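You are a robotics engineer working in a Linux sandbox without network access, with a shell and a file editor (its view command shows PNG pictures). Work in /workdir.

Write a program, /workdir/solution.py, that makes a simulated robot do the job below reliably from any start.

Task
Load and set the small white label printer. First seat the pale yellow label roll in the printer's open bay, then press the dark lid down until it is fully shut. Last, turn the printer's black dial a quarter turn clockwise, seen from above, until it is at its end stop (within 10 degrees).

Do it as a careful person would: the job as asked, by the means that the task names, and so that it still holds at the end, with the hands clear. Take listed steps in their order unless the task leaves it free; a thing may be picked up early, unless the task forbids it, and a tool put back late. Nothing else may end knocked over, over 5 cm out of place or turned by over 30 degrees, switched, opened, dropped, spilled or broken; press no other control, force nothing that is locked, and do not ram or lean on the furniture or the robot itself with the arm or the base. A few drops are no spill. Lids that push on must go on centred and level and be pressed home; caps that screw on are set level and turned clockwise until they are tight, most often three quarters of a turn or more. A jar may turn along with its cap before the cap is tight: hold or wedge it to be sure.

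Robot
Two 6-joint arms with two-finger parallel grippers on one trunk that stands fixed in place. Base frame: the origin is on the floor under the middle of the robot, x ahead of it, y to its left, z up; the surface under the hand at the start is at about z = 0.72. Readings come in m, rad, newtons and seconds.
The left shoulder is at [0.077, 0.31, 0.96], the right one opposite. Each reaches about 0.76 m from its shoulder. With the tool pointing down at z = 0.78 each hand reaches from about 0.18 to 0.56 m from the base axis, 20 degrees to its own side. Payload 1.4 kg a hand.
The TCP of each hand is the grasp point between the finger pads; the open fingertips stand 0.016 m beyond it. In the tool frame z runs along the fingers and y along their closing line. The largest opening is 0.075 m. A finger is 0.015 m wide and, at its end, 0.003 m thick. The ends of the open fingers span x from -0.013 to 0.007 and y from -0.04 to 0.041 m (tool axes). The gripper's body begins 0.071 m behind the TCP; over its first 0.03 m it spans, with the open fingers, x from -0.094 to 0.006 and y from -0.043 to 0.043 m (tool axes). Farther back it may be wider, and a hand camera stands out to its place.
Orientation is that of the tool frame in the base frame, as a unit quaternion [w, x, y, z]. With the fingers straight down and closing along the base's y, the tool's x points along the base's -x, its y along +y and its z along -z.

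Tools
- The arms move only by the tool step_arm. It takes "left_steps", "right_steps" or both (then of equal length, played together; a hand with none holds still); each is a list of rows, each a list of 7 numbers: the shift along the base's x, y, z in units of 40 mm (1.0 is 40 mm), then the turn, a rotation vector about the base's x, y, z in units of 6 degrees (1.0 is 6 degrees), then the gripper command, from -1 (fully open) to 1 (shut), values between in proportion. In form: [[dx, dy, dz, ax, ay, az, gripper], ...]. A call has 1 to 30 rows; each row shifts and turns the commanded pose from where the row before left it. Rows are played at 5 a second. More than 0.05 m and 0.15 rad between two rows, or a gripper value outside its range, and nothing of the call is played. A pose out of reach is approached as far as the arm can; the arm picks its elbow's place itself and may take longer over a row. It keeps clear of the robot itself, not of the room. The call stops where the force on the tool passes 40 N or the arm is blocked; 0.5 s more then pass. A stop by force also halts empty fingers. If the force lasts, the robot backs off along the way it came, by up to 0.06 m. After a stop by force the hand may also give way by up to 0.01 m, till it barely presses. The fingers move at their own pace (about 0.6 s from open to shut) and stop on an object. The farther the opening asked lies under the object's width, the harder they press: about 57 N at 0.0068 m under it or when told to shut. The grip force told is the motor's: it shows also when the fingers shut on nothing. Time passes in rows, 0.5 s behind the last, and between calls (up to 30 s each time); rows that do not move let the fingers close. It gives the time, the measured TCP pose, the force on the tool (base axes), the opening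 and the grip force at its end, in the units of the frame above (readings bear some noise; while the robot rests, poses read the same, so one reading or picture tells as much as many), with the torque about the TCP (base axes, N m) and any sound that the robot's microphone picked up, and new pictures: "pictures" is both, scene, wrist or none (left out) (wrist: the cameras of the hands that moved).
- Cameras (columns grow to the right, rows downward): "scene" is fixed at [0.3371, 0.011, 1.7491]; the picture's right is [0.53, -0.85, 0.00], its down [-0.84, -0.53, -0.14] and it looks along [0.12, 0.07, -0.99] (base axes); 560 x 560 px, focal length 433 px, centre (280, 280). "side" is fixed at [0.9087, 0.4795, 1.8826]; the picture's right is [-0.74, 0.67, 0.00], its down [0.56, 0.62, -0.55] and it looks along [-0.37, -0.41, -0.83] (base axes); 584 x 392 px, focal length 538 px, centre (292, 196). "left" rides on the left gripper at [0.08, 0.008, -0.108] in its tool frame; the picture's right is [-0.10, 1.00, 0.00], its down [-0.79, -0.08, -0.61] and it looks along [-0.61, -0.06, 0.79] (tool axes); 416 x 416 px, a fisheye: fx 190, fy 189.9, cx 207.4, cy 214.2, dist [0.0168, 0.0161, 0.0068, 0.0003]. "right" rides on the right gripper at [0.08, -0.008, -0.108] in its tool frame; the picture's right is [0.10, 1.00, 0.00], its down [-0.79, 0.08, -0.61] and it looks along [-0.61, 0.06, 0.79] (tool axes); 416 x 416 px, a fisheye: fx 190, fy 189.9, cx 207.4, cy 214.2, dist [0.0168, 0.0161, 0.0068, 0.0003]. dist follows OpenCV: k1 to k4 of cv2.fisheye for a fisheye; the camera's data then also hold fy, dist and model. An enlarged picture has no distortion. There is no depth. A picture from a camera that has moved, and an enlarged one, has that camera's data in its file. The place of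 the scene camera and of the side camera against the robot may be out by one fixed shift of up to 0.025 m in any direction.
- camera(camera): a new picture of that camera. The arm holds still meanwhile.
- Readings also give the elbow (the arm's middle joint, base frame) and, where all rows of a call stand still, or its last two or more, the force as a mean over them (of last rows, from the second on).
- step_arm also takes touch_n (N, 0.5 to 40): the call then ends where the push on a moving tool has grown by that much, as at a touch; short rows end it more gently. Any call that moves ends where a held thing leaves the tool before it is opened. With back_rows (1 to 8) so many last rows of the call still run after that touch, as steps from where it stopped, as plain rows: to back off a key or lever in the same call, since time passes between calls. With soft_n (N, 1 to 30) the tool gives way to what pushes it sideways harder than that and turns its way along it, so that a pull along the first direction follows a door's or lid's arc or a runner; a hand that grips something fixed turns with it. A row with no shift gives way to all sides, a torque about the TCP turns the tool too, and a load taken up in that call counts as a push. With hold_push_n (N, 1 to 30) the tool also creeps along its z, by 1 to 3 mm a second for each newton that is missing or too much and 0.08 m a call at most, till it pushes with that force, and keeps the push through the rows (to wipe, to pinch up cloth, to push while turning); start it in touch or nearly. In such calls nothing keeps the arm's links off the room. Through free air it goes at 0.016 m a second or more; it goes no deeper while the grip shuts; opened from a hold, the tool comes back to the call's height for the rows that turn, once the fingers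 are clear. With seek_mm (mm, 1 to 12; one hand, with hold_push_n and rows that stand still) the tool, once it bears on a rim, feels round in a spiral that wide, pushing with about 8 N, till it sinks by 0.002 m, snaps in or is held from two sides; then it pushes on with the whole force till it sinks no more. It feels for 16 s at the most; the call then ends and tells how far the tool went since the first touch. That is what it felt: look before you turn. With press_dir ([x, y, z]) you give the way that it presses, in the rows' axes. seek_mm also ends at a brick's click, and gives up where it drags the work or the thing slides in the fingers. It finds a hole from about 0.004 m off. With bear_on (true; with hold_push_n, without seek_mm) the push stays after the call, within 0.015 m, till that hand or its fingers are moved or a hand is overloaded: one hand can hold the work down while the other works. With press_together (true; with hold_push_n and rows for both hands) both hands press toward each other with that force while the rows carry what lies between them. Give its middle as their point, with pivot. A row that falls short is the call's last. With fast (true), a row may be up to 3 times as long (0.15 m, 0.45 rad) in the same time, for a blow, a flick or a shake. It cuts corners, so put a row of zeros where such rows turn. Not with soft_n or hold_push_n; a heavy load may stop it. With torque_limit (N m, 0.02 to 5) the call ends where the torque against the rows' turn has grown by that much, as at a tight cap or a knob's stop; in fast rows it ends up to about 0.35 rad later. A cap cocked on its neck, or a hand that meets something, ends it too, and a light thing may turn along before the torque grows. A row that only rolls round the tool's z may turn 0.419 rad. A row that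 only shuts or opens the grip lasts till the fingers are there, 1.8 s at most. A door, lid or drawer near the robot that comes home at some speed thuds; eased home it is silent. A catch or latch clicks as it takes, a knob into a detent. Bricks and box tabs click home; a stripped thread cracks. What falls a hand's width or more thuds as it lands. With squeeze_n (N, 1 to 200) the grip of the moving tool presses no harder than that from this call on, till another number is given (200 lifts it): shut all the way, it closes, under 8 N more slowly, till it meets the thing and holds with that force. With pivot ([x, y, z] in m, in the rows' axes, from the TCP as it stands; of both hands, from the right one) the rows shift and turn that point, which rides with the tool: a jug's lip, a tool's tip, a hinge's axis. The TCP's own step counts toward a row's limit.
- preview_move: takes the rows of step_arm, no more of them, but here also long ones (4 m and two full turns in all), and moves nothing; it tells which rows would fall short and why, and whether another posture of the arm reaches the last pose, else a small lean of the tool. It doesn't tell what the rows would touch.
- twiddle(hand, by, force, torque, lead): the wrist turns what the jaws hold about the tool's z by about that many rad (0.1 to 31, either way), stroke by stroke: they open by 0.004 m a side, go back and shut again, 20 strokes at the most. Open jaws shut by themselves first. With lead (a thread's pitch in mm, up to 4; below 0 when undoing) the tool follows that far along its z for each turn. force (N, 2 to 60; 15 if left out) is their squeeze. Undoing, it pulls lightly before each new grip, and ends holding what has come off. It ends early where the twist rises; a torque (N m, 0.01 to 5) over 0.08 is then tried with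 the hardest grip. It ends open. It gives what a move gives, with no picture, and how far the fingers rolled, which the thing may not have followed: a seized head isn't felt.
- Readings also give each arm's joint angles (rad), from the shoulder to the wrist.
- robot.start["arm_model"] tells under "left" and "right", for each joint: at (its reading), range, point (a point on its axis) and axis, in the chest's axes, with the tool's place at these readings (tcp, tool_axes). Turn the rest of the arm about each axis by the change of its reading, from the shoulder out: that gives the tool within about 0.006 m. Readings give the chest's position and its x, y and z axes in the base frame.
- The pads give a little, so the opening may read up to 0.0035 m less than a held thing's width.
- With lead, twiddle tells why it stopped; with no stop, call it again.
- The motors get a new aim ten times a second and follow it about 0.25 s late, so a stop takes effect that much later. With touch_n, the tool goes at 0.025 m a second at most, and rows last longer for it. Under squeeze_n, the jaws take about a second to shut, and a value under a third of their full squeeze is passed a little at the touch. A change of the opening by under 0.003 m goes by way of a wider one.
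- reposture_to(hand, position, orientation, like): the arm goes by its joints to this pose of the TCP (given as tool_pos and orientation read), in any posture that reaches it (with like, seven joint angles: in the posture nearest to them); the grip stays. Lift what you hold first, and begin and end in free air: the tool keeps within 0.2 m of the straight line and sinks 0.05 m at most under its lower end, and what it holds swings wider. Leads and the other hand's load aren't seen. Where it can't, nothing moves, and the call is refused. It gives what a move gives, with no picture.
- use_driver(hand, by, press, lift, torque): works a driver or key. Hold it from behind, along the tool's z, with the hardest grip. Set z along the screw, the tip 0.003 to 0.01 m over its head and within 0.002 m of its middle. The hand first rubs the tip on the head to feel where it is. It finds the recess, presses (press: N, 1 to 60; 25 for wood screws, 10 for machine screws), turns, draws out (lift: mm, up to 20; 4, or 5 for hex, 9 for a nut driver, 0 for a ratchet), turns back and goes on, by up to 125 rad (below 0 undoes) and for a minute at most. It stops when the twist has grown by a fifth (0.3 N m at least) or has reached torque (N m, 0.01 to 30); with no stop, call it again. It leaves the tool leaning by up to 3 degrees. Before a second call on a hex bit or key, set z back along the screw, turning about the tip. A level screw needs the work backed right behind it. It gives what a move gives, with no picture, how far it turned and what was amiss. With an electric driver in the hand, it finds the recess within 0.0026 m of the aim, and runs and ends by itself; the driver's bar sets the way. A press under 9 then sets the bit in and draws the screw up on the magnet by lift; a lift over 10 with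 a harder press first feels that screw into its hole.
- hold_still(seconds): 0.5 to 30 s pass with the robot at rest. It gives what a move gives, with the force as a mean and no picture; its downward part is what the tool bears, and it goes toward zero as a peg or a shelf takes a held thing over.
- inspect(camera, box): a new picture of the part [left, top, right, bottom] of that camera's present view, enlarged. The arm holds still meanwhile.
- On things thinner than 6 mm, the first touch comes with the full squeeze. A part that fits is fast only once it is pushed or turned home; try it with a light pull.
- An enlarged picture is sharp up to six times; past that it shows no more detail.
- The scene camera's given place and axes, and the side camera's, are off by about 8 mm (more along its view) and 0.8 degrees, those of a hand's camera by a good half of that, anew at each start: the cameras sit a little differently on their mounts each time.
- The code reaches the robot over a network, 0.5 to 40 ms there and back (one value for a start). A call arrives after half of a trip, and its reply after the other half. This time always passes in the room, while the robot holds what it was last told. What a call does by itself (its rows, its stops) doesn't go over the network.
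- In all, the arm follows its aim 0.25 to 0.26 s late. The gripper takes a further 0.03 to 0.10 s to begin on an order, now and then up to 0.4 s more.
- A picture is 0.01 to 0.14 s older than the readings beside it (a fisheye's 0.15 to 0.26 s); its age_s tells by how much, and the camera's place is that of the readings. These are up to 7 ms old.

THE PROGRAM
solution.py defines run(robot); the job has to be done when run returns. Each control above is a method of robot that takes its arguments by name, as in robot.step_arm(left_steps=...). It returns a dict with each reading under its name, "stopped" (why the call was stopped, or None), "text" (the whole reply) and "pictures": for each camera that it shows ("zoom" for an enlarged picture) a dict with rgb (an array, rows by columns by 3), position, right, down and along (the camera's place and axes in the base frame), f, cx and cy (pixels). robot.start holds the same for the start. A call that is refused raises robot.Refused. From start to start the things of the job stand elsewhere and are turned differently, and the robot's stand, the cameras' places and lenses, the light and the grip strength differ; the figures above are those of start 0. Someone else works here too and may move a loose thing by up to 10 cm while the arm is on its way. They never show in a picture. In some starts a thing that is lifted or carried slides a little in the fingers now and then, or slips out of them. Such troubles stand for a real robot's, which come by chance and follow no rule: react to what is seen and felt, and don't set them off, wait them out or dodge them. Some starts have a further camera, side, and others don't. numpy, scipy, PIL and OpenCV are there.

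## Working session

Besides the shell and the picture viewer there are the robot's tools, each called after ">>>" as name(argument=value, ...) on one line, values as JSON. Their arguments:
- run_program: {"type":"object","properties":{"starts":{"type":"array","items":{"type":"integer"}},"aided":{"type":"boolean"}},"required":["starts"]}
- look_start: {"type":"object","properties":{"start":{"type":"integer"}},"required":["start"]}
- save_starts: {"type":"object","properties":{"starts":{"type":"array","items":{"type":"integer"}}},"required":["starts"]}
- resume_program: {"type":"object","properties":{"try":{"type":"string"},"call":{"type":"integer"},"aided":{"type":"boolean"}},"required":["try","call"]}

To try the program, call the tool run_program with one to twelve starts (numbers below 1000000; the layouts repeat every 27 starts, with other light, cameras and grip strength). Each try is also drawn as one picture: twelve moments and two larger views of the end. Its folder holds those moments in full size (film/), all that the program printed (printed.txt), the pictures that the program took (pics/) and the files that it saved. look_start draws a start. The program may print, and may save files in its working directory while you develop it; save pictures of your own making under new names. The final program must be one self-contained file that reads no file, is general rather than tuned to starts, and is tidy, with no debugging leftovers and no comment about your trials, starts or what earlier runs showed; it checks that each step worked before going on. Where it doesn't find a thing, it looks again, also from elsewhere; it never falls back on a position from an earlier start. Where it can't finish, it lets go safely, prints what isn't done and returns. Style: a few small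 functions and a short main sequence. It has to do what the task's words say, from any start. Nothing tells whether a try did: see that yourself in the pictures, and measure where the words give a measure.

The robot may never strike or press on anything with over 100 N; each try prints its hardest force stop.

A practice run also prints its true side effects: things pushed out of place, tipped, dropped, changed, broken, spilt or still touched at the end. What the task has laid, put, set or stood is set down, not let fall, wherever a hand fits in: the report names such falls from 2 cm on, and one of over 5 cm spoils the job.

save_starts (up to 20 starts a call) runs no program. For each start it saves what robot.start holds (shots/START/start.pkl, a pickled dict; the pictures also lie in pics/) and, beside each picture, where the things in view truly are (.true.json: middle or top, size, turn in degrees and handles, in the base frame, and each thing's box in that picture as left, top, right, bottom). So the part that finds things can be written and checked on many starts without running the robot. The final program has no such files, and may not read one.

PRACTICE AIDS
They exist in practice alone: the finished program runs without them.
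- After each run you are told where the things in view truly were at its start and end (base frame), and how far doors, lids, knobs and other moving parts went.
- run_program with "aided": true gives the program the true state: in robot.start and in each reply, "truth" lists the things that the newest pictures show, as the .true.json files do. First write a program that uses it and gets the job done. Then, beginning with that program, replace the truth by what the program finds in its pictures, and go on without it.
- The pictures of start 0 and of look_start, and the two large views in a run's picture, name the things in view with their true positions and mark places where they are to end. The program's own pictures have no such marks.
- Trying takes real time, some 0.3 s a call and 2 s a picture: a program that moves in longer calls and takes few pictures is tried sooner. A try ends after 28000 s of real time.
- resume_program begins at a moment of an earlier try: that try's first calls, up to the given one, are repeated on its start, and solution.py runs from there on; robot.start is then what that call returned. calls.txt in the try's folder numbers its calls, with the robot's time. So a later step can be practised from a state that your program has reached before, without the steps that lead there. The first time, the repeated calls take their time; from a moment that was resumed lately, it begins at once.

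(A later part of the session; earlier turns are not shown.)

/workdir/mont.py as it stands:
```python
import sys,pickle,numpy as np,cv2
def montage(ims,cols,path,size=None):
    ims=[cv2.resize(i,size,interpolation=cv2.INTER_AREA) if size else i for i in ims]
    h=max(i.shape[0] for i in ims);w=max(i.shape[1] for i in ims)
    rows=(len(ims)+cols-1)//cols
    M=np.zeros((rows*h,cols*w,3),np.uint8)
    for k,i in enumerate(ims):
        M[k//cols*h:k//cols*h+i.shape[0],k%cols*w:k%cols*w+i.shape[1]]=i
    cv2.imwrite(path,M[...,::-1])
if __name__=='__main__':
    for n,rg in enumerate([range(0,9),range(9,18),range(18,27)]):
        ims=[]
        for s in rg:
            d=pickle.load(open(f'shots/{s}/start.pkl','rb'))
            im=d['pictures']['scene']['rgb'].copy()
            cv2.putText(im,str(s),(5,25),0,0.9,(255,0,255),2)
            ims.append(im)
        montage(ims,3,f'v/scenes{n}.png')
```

View /workdir/v/scenes0.png

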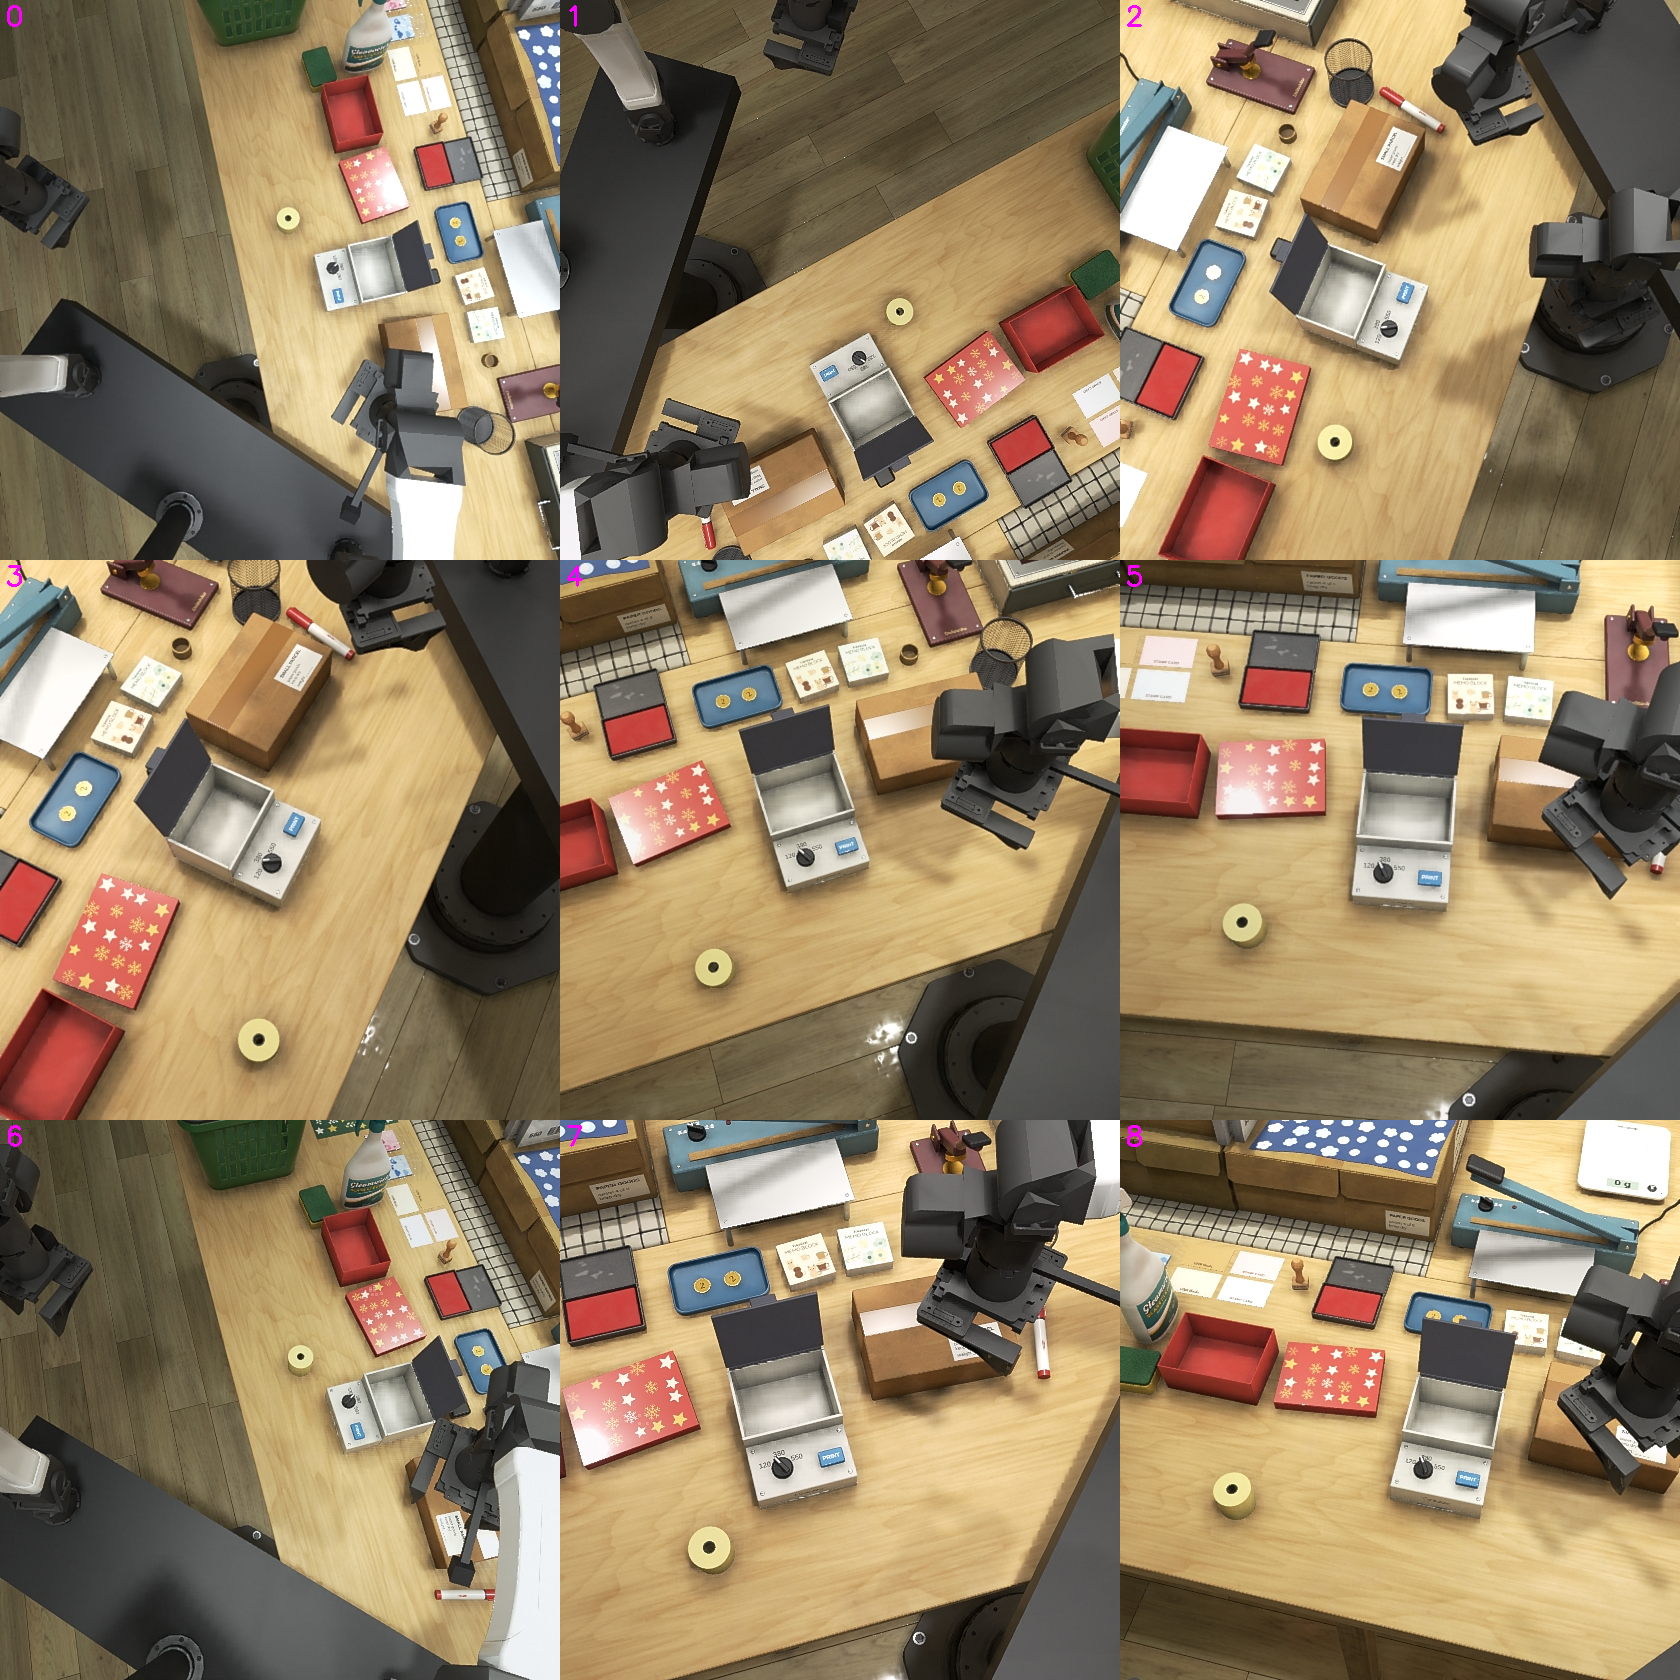

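View /workdir/v/scenes1.png

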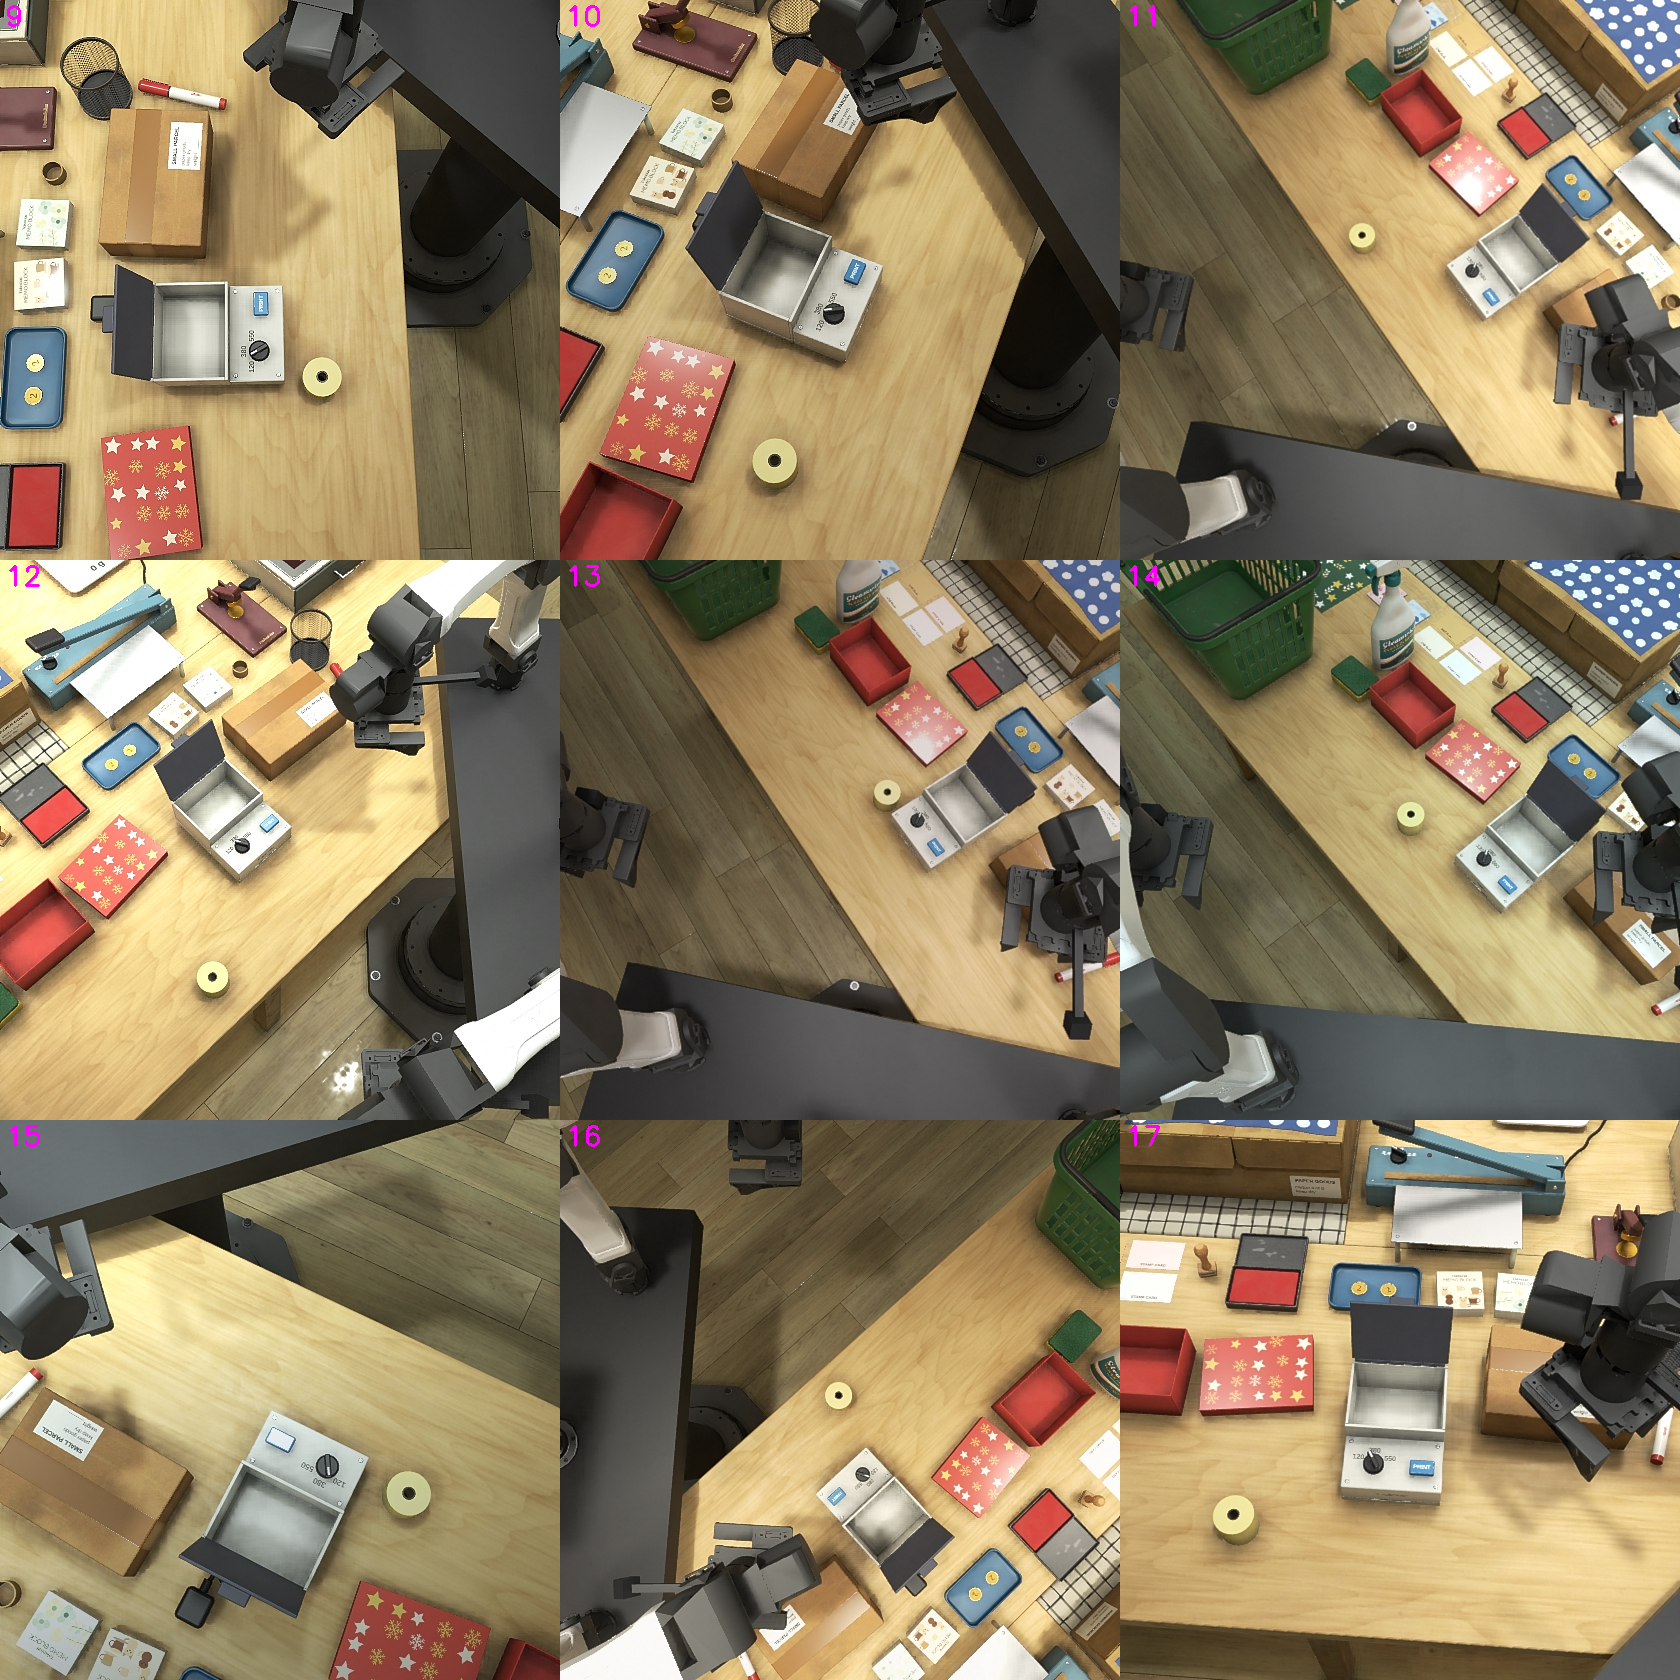

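```bash
cd /workdir; cat > solution.py <<'E'
import numpy as np
def proj(p,X):
    d=np.array(X)-p['position']
    z=d@p['along']
    return p['cx']+p['f']*(d@p['right'])/z,p['cy']+p['f']*(d@p['down'])/z,z
def run(robot):
    print([a for a in dir(robot) if not a.startswith('_')])
    print(robot.start.keys())
    print(robot.start.get('truth'))
    T={t['name']:t for t in robot.start['truth']} if isinstance(robot.start['truth'],list) else None
    for cam in ('scene','side'):
        p=robot.start['pictures'][cam]
        for name,r in (('price label printer',0.17),('price dial',0.045),('label roll',0.05)):
            u,v,z=proj(p,T[name]['centre'])
            h=r*p['f']/z
            res=robot.inspect(camera=cam,box=[int(u-h),int(v-h),int(u+h),int(v+h)])
            z=res['pictures']['zoom']
            print(cam,name,[int(u-h),int(v-h),int(u+h),int(v+h)],res['text'],{k:(v if k!='rgb' else v.shape) for k,v in z.items()})
E
```

```text
(no output)
```

>>> run_program(starts=[3], aided=true)

```text
start 3: the program ran to its end; ended at 0 s after 6 calls; force stops 0; side effects: none; picture: runs/003_start3/film.png
truly, at the start (base frame, m): label roll middle [0.614, 0.219, 0.742], turned -36.0 degrees; label roll bay top [0.571, -0.076, 0.732], turned -135.0 degrees; label roll lid middle [0.616, -0.121, 0.855], turned to 105.0 degrees (shut 0.0, open 105.0); price dial middle [0.525, 0.005, 0.777], turned to -30.0 degrees (shut -60.0, open 60.0); parcel middle [0.453, -0.269, 0.755], turned -138.0 degrees; print key middle [0.479, -0.037, 0.777], slid to -0.0 (shut 0.0, open 0.002); marker pen middle [0.323, -0.358, 0.729], turned -60.0 degrees; price label printer middle [0.546, -0.05, 0.759], turned -135.0 degrees; pen pot middle [0.405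, -0.444, 0.769], turned -135.0 degrees; price label printer cord middle [0.61, -0.145, 0.751]; price label printer plug middle [0.629, -0.191, 0.741], turned -135.0 degrees; empty tape core middle [0.545, -0.403, 0.73], turned -135.0 degrees
truly, at the end (base frame, m): label roll middle [0.614, 0.219, 0.742], turned -36.0 degrees; label roll bay top [0.571, -0.076, 0.732], turned -135.0 degrees; label roll lid middle [0.616, -0.121, 0.855], turned to 105.0 degrees (shut 0.0, open 105.0); price dial middle [0.525, 0.005, 0.777], turned to -30.0 degrees (shut -60.0, open 60.0); parcel middle [0.453, -0.269, 0.755], turned -138.0 degrees; print key middle [0.479, -0.037, 0.777], slid to -0.0 (shut 0.0, open 0.002); marker pen middle [0.323, -0.358, 0.729], turned -60.0 degrees; price label printer middle [0.546, -0.05, 0.759], turned -135.0 degrees; pen pot middle [0.405, -0.444, 0.769], turned -135.0 degrees; price label printer cord middle [0.61, -0.145, 0.751]; price label printer plug middle [0.629, -0.191, 0.741], turned -135.0 degrees; empty tape core middle [0.545, -0.403, 0.73], turned -135.0 degrees
truly, parts that move: label roll lid turns from 0 (shut) to 105 (open) degrees: 105 at the start, 105 to 105 on the way, 105 at the end; price dial turns from -60 (shut) to 60 (open) degrees: -30 at the start, -30 to -30 on the way, -30 at the end; print key slides from 0 (shut) to 2 (open) mm: -0 at the start, -0 to -0 on the way, -0 at the end
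, 0.751], 'corners': [[0.608, -0.169, 0.753], [0.629, -0.142, 0.746], [0.608, -0.113, 0.732], [0.586, -0.149, 0.764]], 'top_z': 0.775}, {'name': 'price label printer plug', 'centre': [0.629, -0.191, 0.741], 'size': [0.036, 0.04, 0.043], 'yaw': -135.0, 'tilt': 0, 'foot_top_z': [0.72, 0.763]}, {'name': 'empty tape core', 'centre': [0.545, -0.403, 0.73], 'size': [0.032, 0.032, 0.02], 'yaw': -135.0, 'tilt': 0, 'foot_top_z': [0.72, 0.74]}]
scene price label printer [111, 156, 351, 397] 2.32 times; it has an f, cx and cy of its own {'position': array([0.5917, 0.3117, 1.6957]), 'right': array([-0.9509,  0.3096,  0.    ]), 'down': array([ 0.2896,  0.8895, -0.3535]), 'along': array([-0.1094, -0.3361, -0.9354]), 'f': 1648.6, 'cx': 393.9, 'cy': 288.1, 'age_s': 0.13, 'rgb': (560, 560, 3)}
scene price dial [224, 270, 289, 336] 8.48 times; it has an f, cx and cy of its own {'position': array([0.5917, 0.3117, 1.6957]), 'right': array([-0.9509,  0.3096,  0.    ]), 'down': array([ 0.2896,  0.8895, -0.3535]), 'along': array([-0.1094, -0.3361, -0.9354]), 'f': 6020.0, 'cx': 479.4, 'cy': 84.8, 'age_s': 0.113, 'rgb': (560, 560, 3)}
scene label roll [203, 442, 280, 519] 7.27 times; it has an f, cx and cy of its own {'position': array([0.5917, 0.3117, 1.6957]), 'right': array([-0.9509,  0.3096,  0.    ]), 'down': array([ 0.2896,  0.8895, -0.3535]), 'along': array([-0.1094, -0.3361, -0.9354]), 'f': 5160.0, 'cx': 560.0, 'cy': -1178.2, 'age_s': 0.11, 'rgb': (560, 560, 3)}
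side price label printer [139, 197, 296, 354] 2.50 times; it has an f, cx and cy of its own {'position': array([1.3076, 0.1237, 1.655 ]), 'right': array([-0.0177,  0.9998,  0.    ]), 'down': array([ 0.6569,  0.0117, -0.7539]), 'along': array([-0.7538, -0.0134, -0.657 ]), 'f': 1344.5, 'cx': 478.0, 'cy': -2.5, 'age_s': 0.116, 'rgb': (392, 584, 3)}
side price dial [222, 242, 264, 284] 9.33 times; it has an f, cx and cy of its own {'position': array([1.3076, 0.1237, 1.655 ]), 'right': array([-0.0177,  0.9998,  0.    ]), 'down': array([ 0.6569,  0.0117, -0.7539]), 'along': array([-0.7538, -0.0134, -0.657 ]), 'f': 5026.1, 'cx': 749.3, 'cy': -429.3, 'age_s': 0.113, 'rgb': (392, 584, 3)}
side label roll [319, 284, 367, 332] 8.17 times; it has an f, cx and cy of its own {'position': array([1.3076, 0.1237, 1.655 ]), 'right': array([-0.0177,  0.9998,  0.    ]), 'down': array([ 0.6569,  0.0117, -0.7539]), 'along': array([-0.7538, -0.0134, -0.657 ]), 'f': 4397.8, 'cx': -124.5, 'cy': -718.7, 'age_s': 0.11, 'rgb': (392, 584, 3)}
```

```bash
cd /workdir; ls -R runs | head -50; head -c 1500 runs/003_start3/printed.txt; cat runs/003_start3/calls.txt; python3 -c "
from mont import *
import glob
ims=[cv2.imread(f)[...,::-1] for f in sorted(glob.glob('runs/003_start3/pics/*zoom*.png'))]
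montage(ims,3,'v/z.png')"
```

```text
runs:
003_start3

runs/003_start3:
calls.txt
film
film.png
pics
printed.txt
solution.py

runs/003_start3/film:
00_0s.png
01_0s.png
02_0s.png
03_0s.png
04_0s.png
05_0s.png
06_0s.png
07_0s.png
08_0s.png
09_0s.png
10_0s.png
11_0s.png

runs/003_start3/pics:
000_left.json
000_left.png
000_right.json
000_right.png
000_scene.json
000_scene.png
000_side.json
000_side.png
001_zoom.json
001_zoom.png
002_zoom.json
002_zoom.png
003_zoom.json
003_zoom.png
004_zoom.json
004_zoom.png
005_zoom.json
005_zoom.png
006_zoom.json
006_zoom.png
['Refused', 'start']
dict_keys(['stopped', 'text', 'time', 'left_tool_pos', 'left_orientation', 'left_force', 'left_torque', 'left_gripper_width', 'left_grasp_force', 'left_joint angles', 'left_elbow', 'right_tool_pos', 'right_orientation', 'right_force', 'right_torque', 'right_gripper_width', 'right_grasp_force', 'right_joint angles', 'right_elbow', 'chest position', 'chest axes', 'truth', 'pictures', 'arm_model'])
[{'name': 'label roll', 'centre': [0.614, 0.219, 0.742], 'size': [0.052, 0.052, 0.045], 'yaw': -36.0, 'tilt': 0, 'foot_top_z': [0.72, 0.765]}, {'name': 'label roll bay', 'top': [0.571, -0.076, 0.732], 'size': [0.12, 0.09], 'yaw': -135.0}, {'name': 'label roll lid', 'centre': [0.616, -0.121, 0.855], 'handles': [[0.631, -0.135, 0.891]], 'moves': 'turns', 'axis': [0.71, 0.71, 0.0], 'pivot': [0.653, -0.066, 0.802], 'now': 105.0, 'shut_open': [0.0, 105.0]}, {'name': 'price dial', 'centre': [0.525, 0.005, 0.777], 'handles': [[0.525, 0.005, 0.784]], 'moves': 'turns', 'axis': [0.0, 0.0, -1.0], 'pivot': [0.525, 0.005, 0.77], 'now': -30.0, 'shut_open': [-60.0, 60.0]}, {'name': 'parcel', 'centre': [0.453, -0.269, 0.755], 'size': [0.2, 0.14, 0.07], 'yaw': -138.0, 'tilt': 0, 'foot_top_z': [0.72, 0.79]}, {'name': 'print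 key', 'centre': [0.479, -0.037, 0.777], 'handles': [[0.479, -0.037, 0.781]], 'moves': 'slides', 'axis': [0.0, 0.0, -1.0], 'now': -0.0, 'shut_open': [0.0, 0.002]}, {'name': 'marker pen', 'centre': [0.323, -0.358, 0.729], 'size': [0.135, 0.02, 0.018], 'yaw': -60.01 0.1 s inspect
2 0.1 s inspect
3 0.2 s inspect
4 0.2 s inspect
5 0.2 s inspect
6 0.3 s inspect
```

View /workdir/v/z.png

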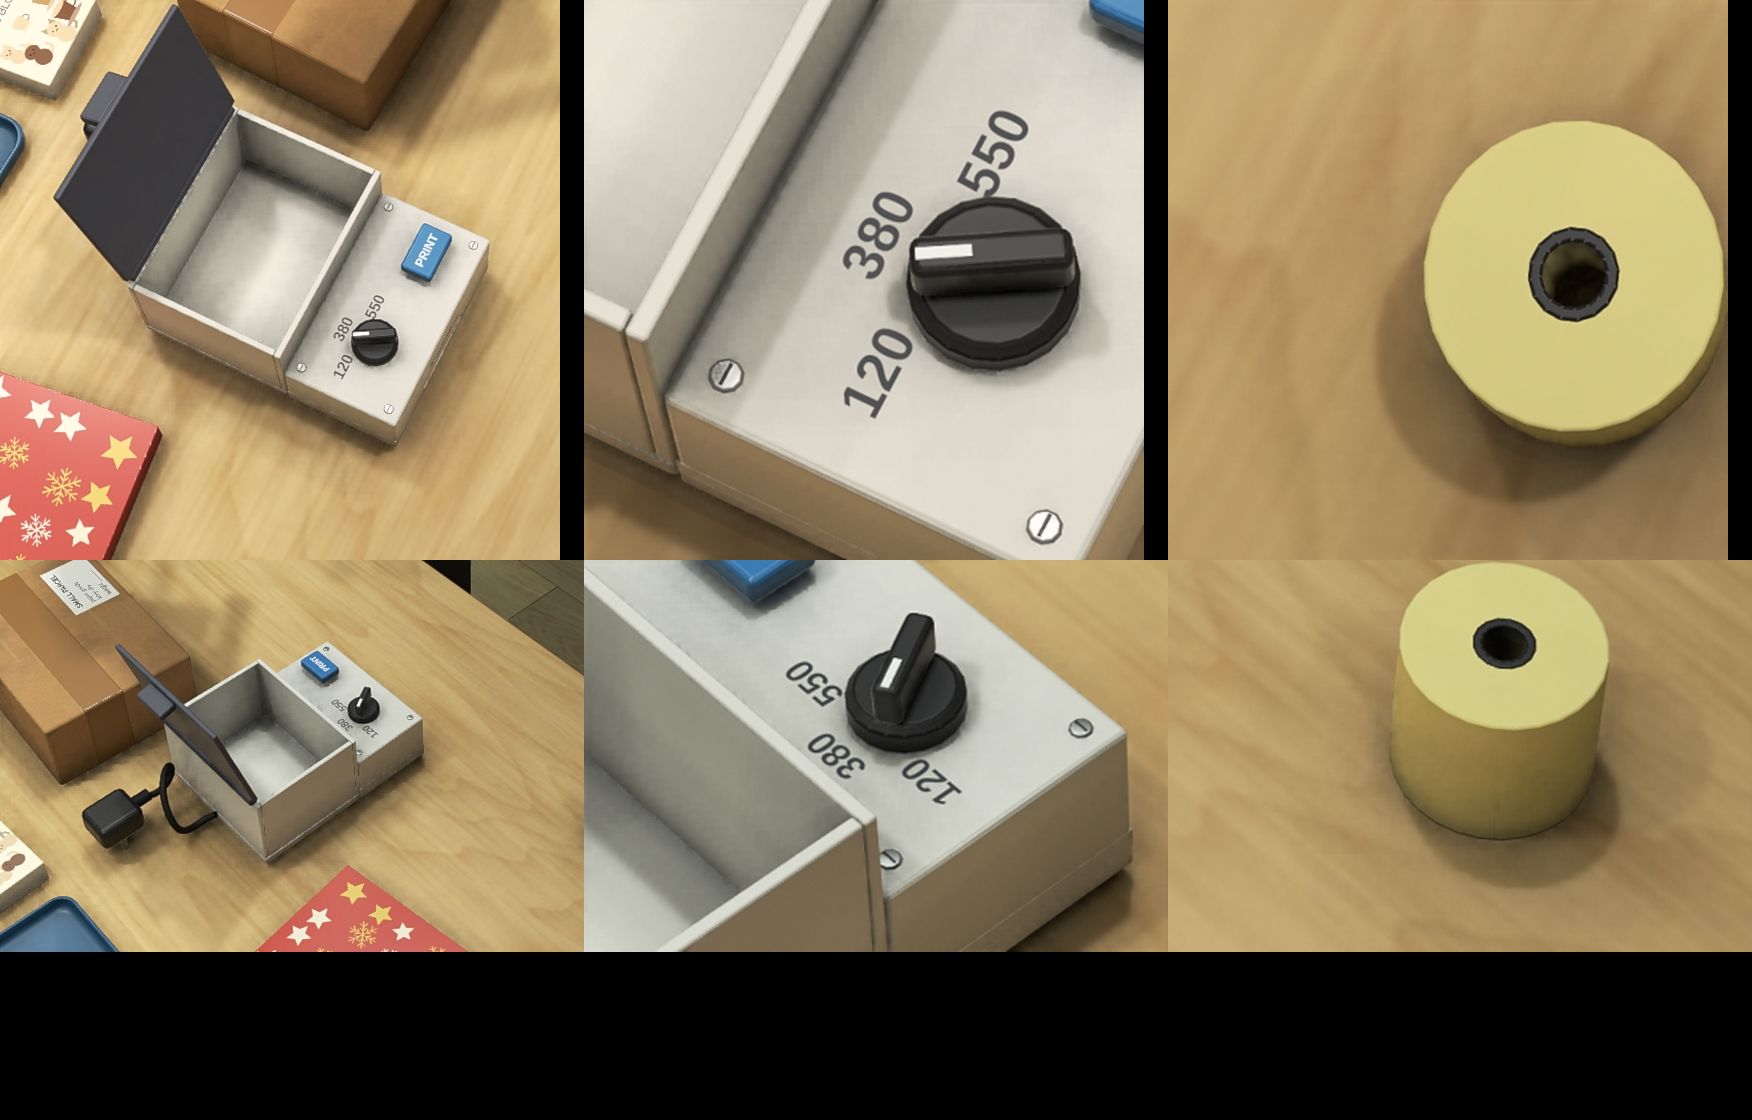

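```bash
cd /workdir; cat > kin.py <<'E'
import numpy as np,pickle
from scipy.spatial.transform import Rotation as Rot
from scipy.optimize import least_squares
D=pickle.load(open('/workdir/shots/0/start.pkl','rb'))
class Kin:
    def __init__(s,start,side):
        m=start['arm_model'][side]
        s.at=np.array(m['at']);s.rng=np.array(m['range']);s.pt=np.array(m['point'])+start['chest position'];s.ax=np.array(m['axis'])
        s.tcp=np.array(m['tcp'])+start['chest position'];s.R=Rot.from_matrix(np.array(m['tool_axes']).T).as_matrix()
        s.idx=[0,1,3,4,5,6]
    def fk(s,q,jac=False):
        R=np.eye(3);t=np.zeros(3);P=[];A=[]
        for k,i in enumerate(s.idx):
            p=R@s.pt[i]+t;a=R@s.ax[i];a=a/np.linalg.norm(a)
            P.append(p);A.append(a)
            Q=Rot.from_rotvec(a*(q[k]-s.at[i])).as_matrix()
            R=Q@R;t=Q@(t-p)+p
        x=R@s.tcp+t
        if jac:
            J=np.array([np.r_[np.cross(a,x-p),a] for p,a in zip(P,A)]).T
            return x,R@s.R,J,P
        return x,R@s.R
    def ik(s,x,R,q=None,margin=0.05):
        lo=s.rng[s.idx,0]+margin;hi=s.rng[s.idx,1]-margin
        q=s.at[s.idx].copy() if q is None else q.copy()
        for it in range(80):
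            p,Q,J,P=s.fk(q,True)
            e=np.r_[x-p,0.2*Rot.from_matrix(R@Q.T).as_rotvec()]
            if np.linalg.norm(e)<2e-4:break
            J[3:]*=0.2
            dq=J.T@np.linalg.solve(J@J.T+1e-4*np.eye(6),e)
            q=np.clip(q+dq*min(1,0.3/np.abs(dq).max()),lo,hi)
        return q,np.linalg.norm(e)
def ori(head,tilt,lean=0):
    R0=np.diag([-1.,1,-1])
    return (Rot.from_euler('z',head,degrees=True)*Rot.from_euler('y',-tilt,degrees=True)*Rot.from_euler('x',lean,degrees=True)).as_matrix()@R0
if __name__=='__main__':
    K={s:Kin(D,s) for s in ('left','right')}
    def mintilt(k,x,head,emax=2.75):
        q=None
        for t in range(0,80,2):
            q,e=k.ik(np.array(x),ori(head,t))
            if e<1e-3 and q[2]<emax:return t,q
        return None,None
    for s in K:
        k=K[s]
        for el in (1.65,2.4,2.6,2.7,2.8,2.9,3.0):
            q=k.at[k.idx].copy();q[2]=el
            P=k.fk(q,True)[3];print(s,el,np.linalg.norm(P[3]-P[1]))
    for name,x in (('bay',[.571,-.076,.765]),('bayfar',[.606,-.112,.765]),('bay3',[.606,-.041,.765]),('roll',[.571,.151,.75]),('rollfar',[.705,.166,.75]),('dial',[.525,.005,.795]),('dialfar',[.56,-.031,.795]),('lid',[.631,-.135,.89])):
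        for s in K:
            b=K[s].pt[0];rad=np.degrees(np.arctan2(x[1]-b[1],x[0]-b[0]))
            print(name,s,'r=%.3f'%np.hypot(x[1]-b[1],x[0]-b[0]),'radial %.0f'%rad,[(h,mintilt(K[s],x,rad+h)[0]) for h in (-110,-90,-60,-30,0,30,60,90,110)])
E
python3 kin.py
```

```text
left 1.65 0.3932170639428741
left 2.4 0.24355938366158145
left 2.6 0.19698241231866742
left 2.7 0.17294257703264715
left 2.8 0.14848869768945316
left 2.9 0.12369269530267302
left 3.0 0.09863841757437147
right 1.65 0.3932055256461062
right 2.4 0.24352443568571203
right 2.6 0.19694177393595078
right 2.7 0.1728991915963379
right 2.8 0.1484426210995102
right 2.9 0.1236439644766809
right 3.0 0.09858703079590422
bay left r=0.635 radial -36 [(-110, None), (-90, None), (-60, 66), (-30, 38), (0, 34), (30, 38), (60, 66), (90, None), (110, None)]
bay right r=0.558 radial 24 [(-110, None), (-90, None), (-60, 22), (-30, 18), (0, 16), (30, 18), (60, 22), (90, None), (110, None)]
bayfar left r=0.684 radial -37 [(-110, None), (-90, None), (-60, None), (-30, 54), (0, 48), (30, 54), (60, None), (90, None), (110, None)]
bayfar right r=0.578 radial 19 [(-110, None), (-90, None), (-60, 32), (-30, 22), (0, 22), (30, 22), (60, 32), (90, None), (110, None)]
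bay3 left r=0.644 radial -32 [(-110, None), (-90, None), (-60, 72), (-30, 42), (0, 38), (30, 42), (60, 72), (90, None), (110, None)]
bay3 right r=0.604 radial 25 [(-110, None), (-90, None), (-60, 48), (-30, 30), (0, 28), (30, 30), (60, 48), (90, None), (110, None)]
roll left r=0.532 radial -16 [(-110, 0), (-90, 0), (-60, 10), (-30, 10), (0, 10), (30, 10), (60, 10), (90, 0), (110, 0)]
roll right r=0.682 radial 41 [(-110, None), (-90, None), (-60, None), (-30, 54), (0, 48), (30, 54), (60, None), (90, None), (110, None)]
rollfar left r=0.659 radial -12 [(-110, None), (-90, None), (-60, None), (-30, 46), (0, 42), (30, 46), (60, None), (90, None), (110, None)]
rollfar right r=0.796 radial 36 [(-110, None), (-90, None), (-60, None), (-30, None), (0, None), (30, None), (60, None), (90, None), (110, None)]
dial left r=0.551 radial -32 [(-110, None), (-90, None), (-60, 20), (-30, 16), (0, 16), (30, 16), (60, 20), (90, None), (110, None)]
dial right r=0.556 radial 33 [(-110, None), (-90, None), (-60, 24), (-30, 18), (0, 18), (30, 18), (60, 24), (90, None), (110, None)]
dialfar left r=0.600 radial -33 [(-110, None), (-90, None), (-60, 46), (-30, 30), (0, 28), (30, 30), (60, 46), (90, None), (110, None)]
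dialfar right r=0.568 radial 28 [(-110, None), (-90, None), (-60, 28), (-30, 22), (0, 20), (30, 22), (60, 28), (90, None), (110, None)]
lid left r=0.718 radial -37 [(-110, None), (-90, None), (-60, None), (-30, 70), (0, 62), (30, 70), (60, None), (90, None), (110, None)]
lid right r=0.594 radial 16 [(-110, None), (-90, None), (-60, 52), (-30, 34), (0, 32), (30, 34), (60, 52), (90, None), (110, None)]
```

```bash
cd /workdir; cat > solution.py <<'E'
import numpy as np
from scipy.spatial.transform import Rotation as Rot
def proj(p,X):
    d=np.array(X)-p['position']
    z=d@p['along']
    return p['cx']+p['f']*(d@p['right'])/z,p['cy']+p['f']*(d@p['down'])/z,z
def ori(head,tilt,lean=0):
    R0=np.diag([-1.,1,-1])
    return (Rot.from_euler('z',head,degrees=True)*Rot.from_euler('y',-tilt,degrees=True)*Rot.from_euler('x',lean,degrees=True)).as_matrix()@R0
def pose(r,s):
    q=r[s+'_orientation']
    return np.array(r[s+'_tool_pos']),Rot.from_quat([*q[1:],q[0]]).as_matrix()
def run(robot):
    last=[robot.start]
    def show(tag,x=None,R=None,s='left'):
        r=last[0];p,Q=pose(r,s)
        print(tag,'t',r['time'],p,'err',None if x is None else (np.round((p-x)*1000,1),np.round(np.degrees(Rot.from_matrix(Q@R.T).as_rotvec()),1)),r[s+'_force'],r[s+'_gripper_width'],r[s+'_joint angles'],r['stopped'])
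    def go(x,R,g=-1,s='left',frm=None,**kw):
        p,Q=frm or pose(last[0],s)
        d=np.array(x)-p;w=Rot.from_matrix(R@Q.T).as_rotvec()
        n=int(max(np.linalg.norm(d)/0.03,np.linalg.norm(w)/0.1))+1
        last[0]=robot.step_arm(**{s+'_steps':[[*(d/n/0.04),*(w/n/np.radians(6)),g]]*n},**kw)
        show('go',np.array(x),R,s)
    def still(g=-1,s='left',n=1):
        last[0]=robot.step_arm(**{s+'_steps':[[0,0,0,0,0,0,g]]*n});show('still',s=s)
    def snap(X,r=0.16):
        for cam in ('scene','side'):
            p=robot.start['pictures'][cam]
            u,v,z=proj(p,X);h=r*p['f']/z
            H,W=p['rgb'].shape[:2]
            robot.inspect(camera=cam,box=[max(0,int(u-h)),max(0,int(v-h)),min(W,int(u+h)),min(H,int(v+h))])
    x=np.array([.55,.12,.92]);R=ori(-20,30)
    go(x,R);print(last[0]['text'])
    still();still();still(n=5)
    go(x,R);go(x,R)
    snap(x+[-.05,0,.07])
    robot.camera(camera='left')
    R=ori(-20,80,0);x=np.array([.62,.10,.95])
    go(x,R);snap(x+[-.08,0.03,.0])
    R=ori(-20,90,0)@Rot.from_euler('z',90,degrees=True).as_matrix()
    go(x,R);snap(x+[-.08,0.03,.0])
    still(g=1,n=4);snap(x+[-.08,0.03,.0])
    robot.camera(camera='left')
    R=ori(-20,90,0)@Rot.from_euler('z',40,degrees=True).as_matrix()
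    go(x,R,g=1);snap(x+[-.08,0.03,.0])
E
```

```text
(no output)
```

>>> run_program(starts=[3], aided=true)

```text
start 3: the program ran to its end; ended at 19 s after 22 calls; force stops 0; side effects: none; picture: runs/004_start3/film.png
truly, at the start (base frame, m): label roll middle [0.614, 0.219, 0.742], turned -36.0 degrees; label roll bay top [0.571, -0.076, 0.732], turned -135.0 degrees; label roll lid middle [0.616, -0.121, 0.855], turned to 105.0 degrees (shut 0.0, open 105.0); price dial middle [0.525, 0.005, 0.777], turned to -30.0 degrees (shut -60.0, open 60.0); parcel middle [0.453, -0.269, 0.755], turned -138.0 degrees; print key middle [0.479, -0.037, 0.777], slid to -0.0 (shut 0.0, open 0.002); marker pen middle [0.323, -0.358, 0.729], turned -60.0 degrees; price label printer middle [0.546, -0.05, 0.759], turned -135.0 degrees; pen pot middle [0.405, -0.444, 0.769], turned -135.0 degrees; price label printer cord middle [0.61, -0.145, 0.751]; price label printer plug middle [0.629, -0.191, 0.741], turned -135.0 degrees; empty tape core middle [0.545, -0.403, 0.73], turned -135.0 degrees
truly, at the end (base frame, m): label roll middle [0.614, 0.219, 0.742], turned -36.0 degrees; label roll bay top [0.571, -0.076, 0.732], turned -135.0 degrees; label roll lid middle [0.616, -0.121, 0.855], turned to 105.0 degrees (shut 0.0, open 105.0); price dial middle [0.525, 0.005, 0.777], turned to -30.0 degrees (shut -60.0, open 60.0); gift box lid middle [0.757, 0.028, 0.73], turned -128.0 degrees; price label printer middle [0.546, -0.05, 0.759], turned -135.0 degrees; print key middle [0.479, -0.037, 0.777], slid to -0.0 (shut 0.0, open 0.002); price label printer cord middle [0.61, -0.145, 0.751]; parcel middle [0.453, -0.269, 0.755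], turned -138.0 degrees; red gift box middle [0.87, 0.163, 0.75], turned -135.0 degrees; price label printer plug middle [0.629, -0.191, 0.741], turned -135.0 degrees; marker pen middle [0.323, -0.358, 0.729], turned -60.0 degrees; ink pad middle [0.901, -0.095, 0.728], turned -135.0 degrees; two-unit coin middle [0.783, -0.182, 0.725], turned -135.0 degrees; coin dish middle [0.765, -0.199, 0.727], turned -135.0 degrees; pen pot middle [0.405, -0.444, 0.769], turned -135.0 degrees
truly, parts that move: label roll lid turns from 0 (shut) to 105 (open) degrees: 105 at the start, 105 to 105 on the way, 105 at the end; price dial turns from -60 (shut) to 60 (open) degrees: -30 at the start, -30 to -30 on the way, -30 at the end; print key slides from 0 (shut) to 2 (open) mm: -0 at the start, -0 to -0 on the way, -0 at the end; spray bottle trigger turns from 0 (shut) to 20 (open) degrees: -0 at the start, -0 to -0 on the way, -0 at the end
go t 3.7 [0.5491 0.1217 0.9235] err (array([-0.9,  1.7,  3.5]), array([-0.1, -0.1, -0.1])) [5.8, -1.3, 2.3] 0.075 [0.349, 0.679, 0.0, 1.182, 0.754, 1.569, 0.0] None
time: 3.7
left_tool_pos: [0.5491, 0.1217, 0.9235]
left_orientation: [0.256, 0.168, 0.951, -0.046]
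left_force: [5.8, -1.3, 2.3]
left_torque: [0.05, 0.11, -0.05]
left_gripper_width: 0.075
left_grasp_force: 0.0
left_joint angles: [0.349, 0.679, 0.0, 1.182, 0.754, 1.569, 0.0]
left_elbow: [0.2333, 0.2351, 1.165]
right_tool_pos: [0.2944, -0.1551, 1.0023]
right_orientation: [0.0, -0.001, 1.0, 0.004]
right_force: [0.9, -0.1, 0.0]
right_torque: [0.0, 0.0, 0.01]
right_gripper_width: 0.0749
right_grasp_force: 0.1
right_joint angles: [0.476, 0.159, 0.0, 1.566, 1.414, 1.562, 0.473]
right_elbow: [0.1179, -0.2722, 1.221]
left joints allow a turn about the tool's z of: [2.094, -2.094]
chest position: [0.0, 0.0, 0.96]
chest axes: [[1.0, 0.0, 0.0], [0.0, 1.0, 0.0], [0.0, 0.0, 1.0]]
still t 4.5 [0.5498 0.1203 0.9231] err None [1.0, -0.5, 1.6] 0.075 [0.351, 0.679, 0.0, 1.183, 0.747, 1.569, 0.0] None
still t 5.2 [0.5498 0.1203 0.9231] err None [0.9, 0.0, 1.2] 0.075 [0.351, 0.679, 0.0, 1.183, 0.747, 1.569, 0.0] None
still t 6.7 [0.5498 0.1203 0.923 ] err None [0.9, 0.2, 0.0] 0.075 [0.351, 0.679, 0.0, 1.183, 0.747, 1.569, 0.0] None
go t 7.4 [0.5494 0.1202 0.9203] err (array([-0.6,  0.2,  0.3]), array([ 0.2,  0.1, -0.1])) [-8.7, 3.3, -3.3] 0.075 [0.353, 0.689, 0.0, 1.173, 0.757, 1.573, 0.0] None
go t 8.2 [0.551  0.1194 0.9194] err (array([ 1. , -0.6, -0.6]), array([-0. ,  0.2,  0.2])) [-1.1, 1.5, 0.5] 0.075 [0.353, 0.698, 0.0, 1.162, 0.761, 1.573, 0.007] None
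go t 10.6 [0.6198 0.0971 0.9559] err (array([-0.2, -2.9,  5.9]), array([-0.4, -0.5,  0.2])) [0.6, -0.2, 3.2] 0.075 [0.349, 0.557, 0.0, 1.868, -0.691, 1.574, 0.002] None
go t 14.4 [0.6221 0.103  0.9455] err (array([ 2.1,  3. , -4.5]), array([ 0. , -0. ,  1.2])) [-0.4, 1.1, 1.7] 0.075 [0.443, 0.784, 0.0, 1.953, -1.166, 1.686, -1.571] None
still t 16.2 [0.6217 0.1023 0.9462] err None [-0.1, -0.1, 2.1] 0.0 [0.443, 0.785, 0.0, 1.953, -1.175, 1.682, -1.574] None
go t 18.6 [0.6201 0.0978 0.9386] err (array([  0.1,  -2.2, -11.4]), array([ 0.6,  0.1, -0.5])) [3.1, -2.3, -4.2] 0.0 [0.41, 0.695, 0.0, 1.963, -1.082, 1.625, -0.709] None
```

```bash
cd /workdir; ls runs/004_start3/pics/*.png; python3 -c "
from mont import *
import glob
fs=sorted(glob.glob('runs/004_start3/pics/*.png'))[4:]
ims=[cv2.imread(f)[...,::-1] for f in fs]
montage(ims,4,'v/z.png',None)"
```

```text
runs/004_start3/pics/000_left.png
runs/004_start3/pics/000_right.png
runs/004_start3/pics/000_scene.png
runs/004_start3/pics/000_side.png
runs/004_start3/pics/008_zoom.png
runs/004_start3/pics/009_zoom.png
runs/004_start3/pics/010_left.png
runs/004_start3/pics/013_zoom.png
runs/004_start3/pics/014_zoom.png
runs/004_start3/pics/016_zoom.png
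runs/004_start3/pics/017_zoom.png
runs/004_start3/pics/020_zoom.png
runs/004_start3/pics/021_zoom.png
runs/004_start3/pics/022_left.png
runs/004_start3/pics/024_zoom.png
runs/004_start3/pics/025_zoom.png
```

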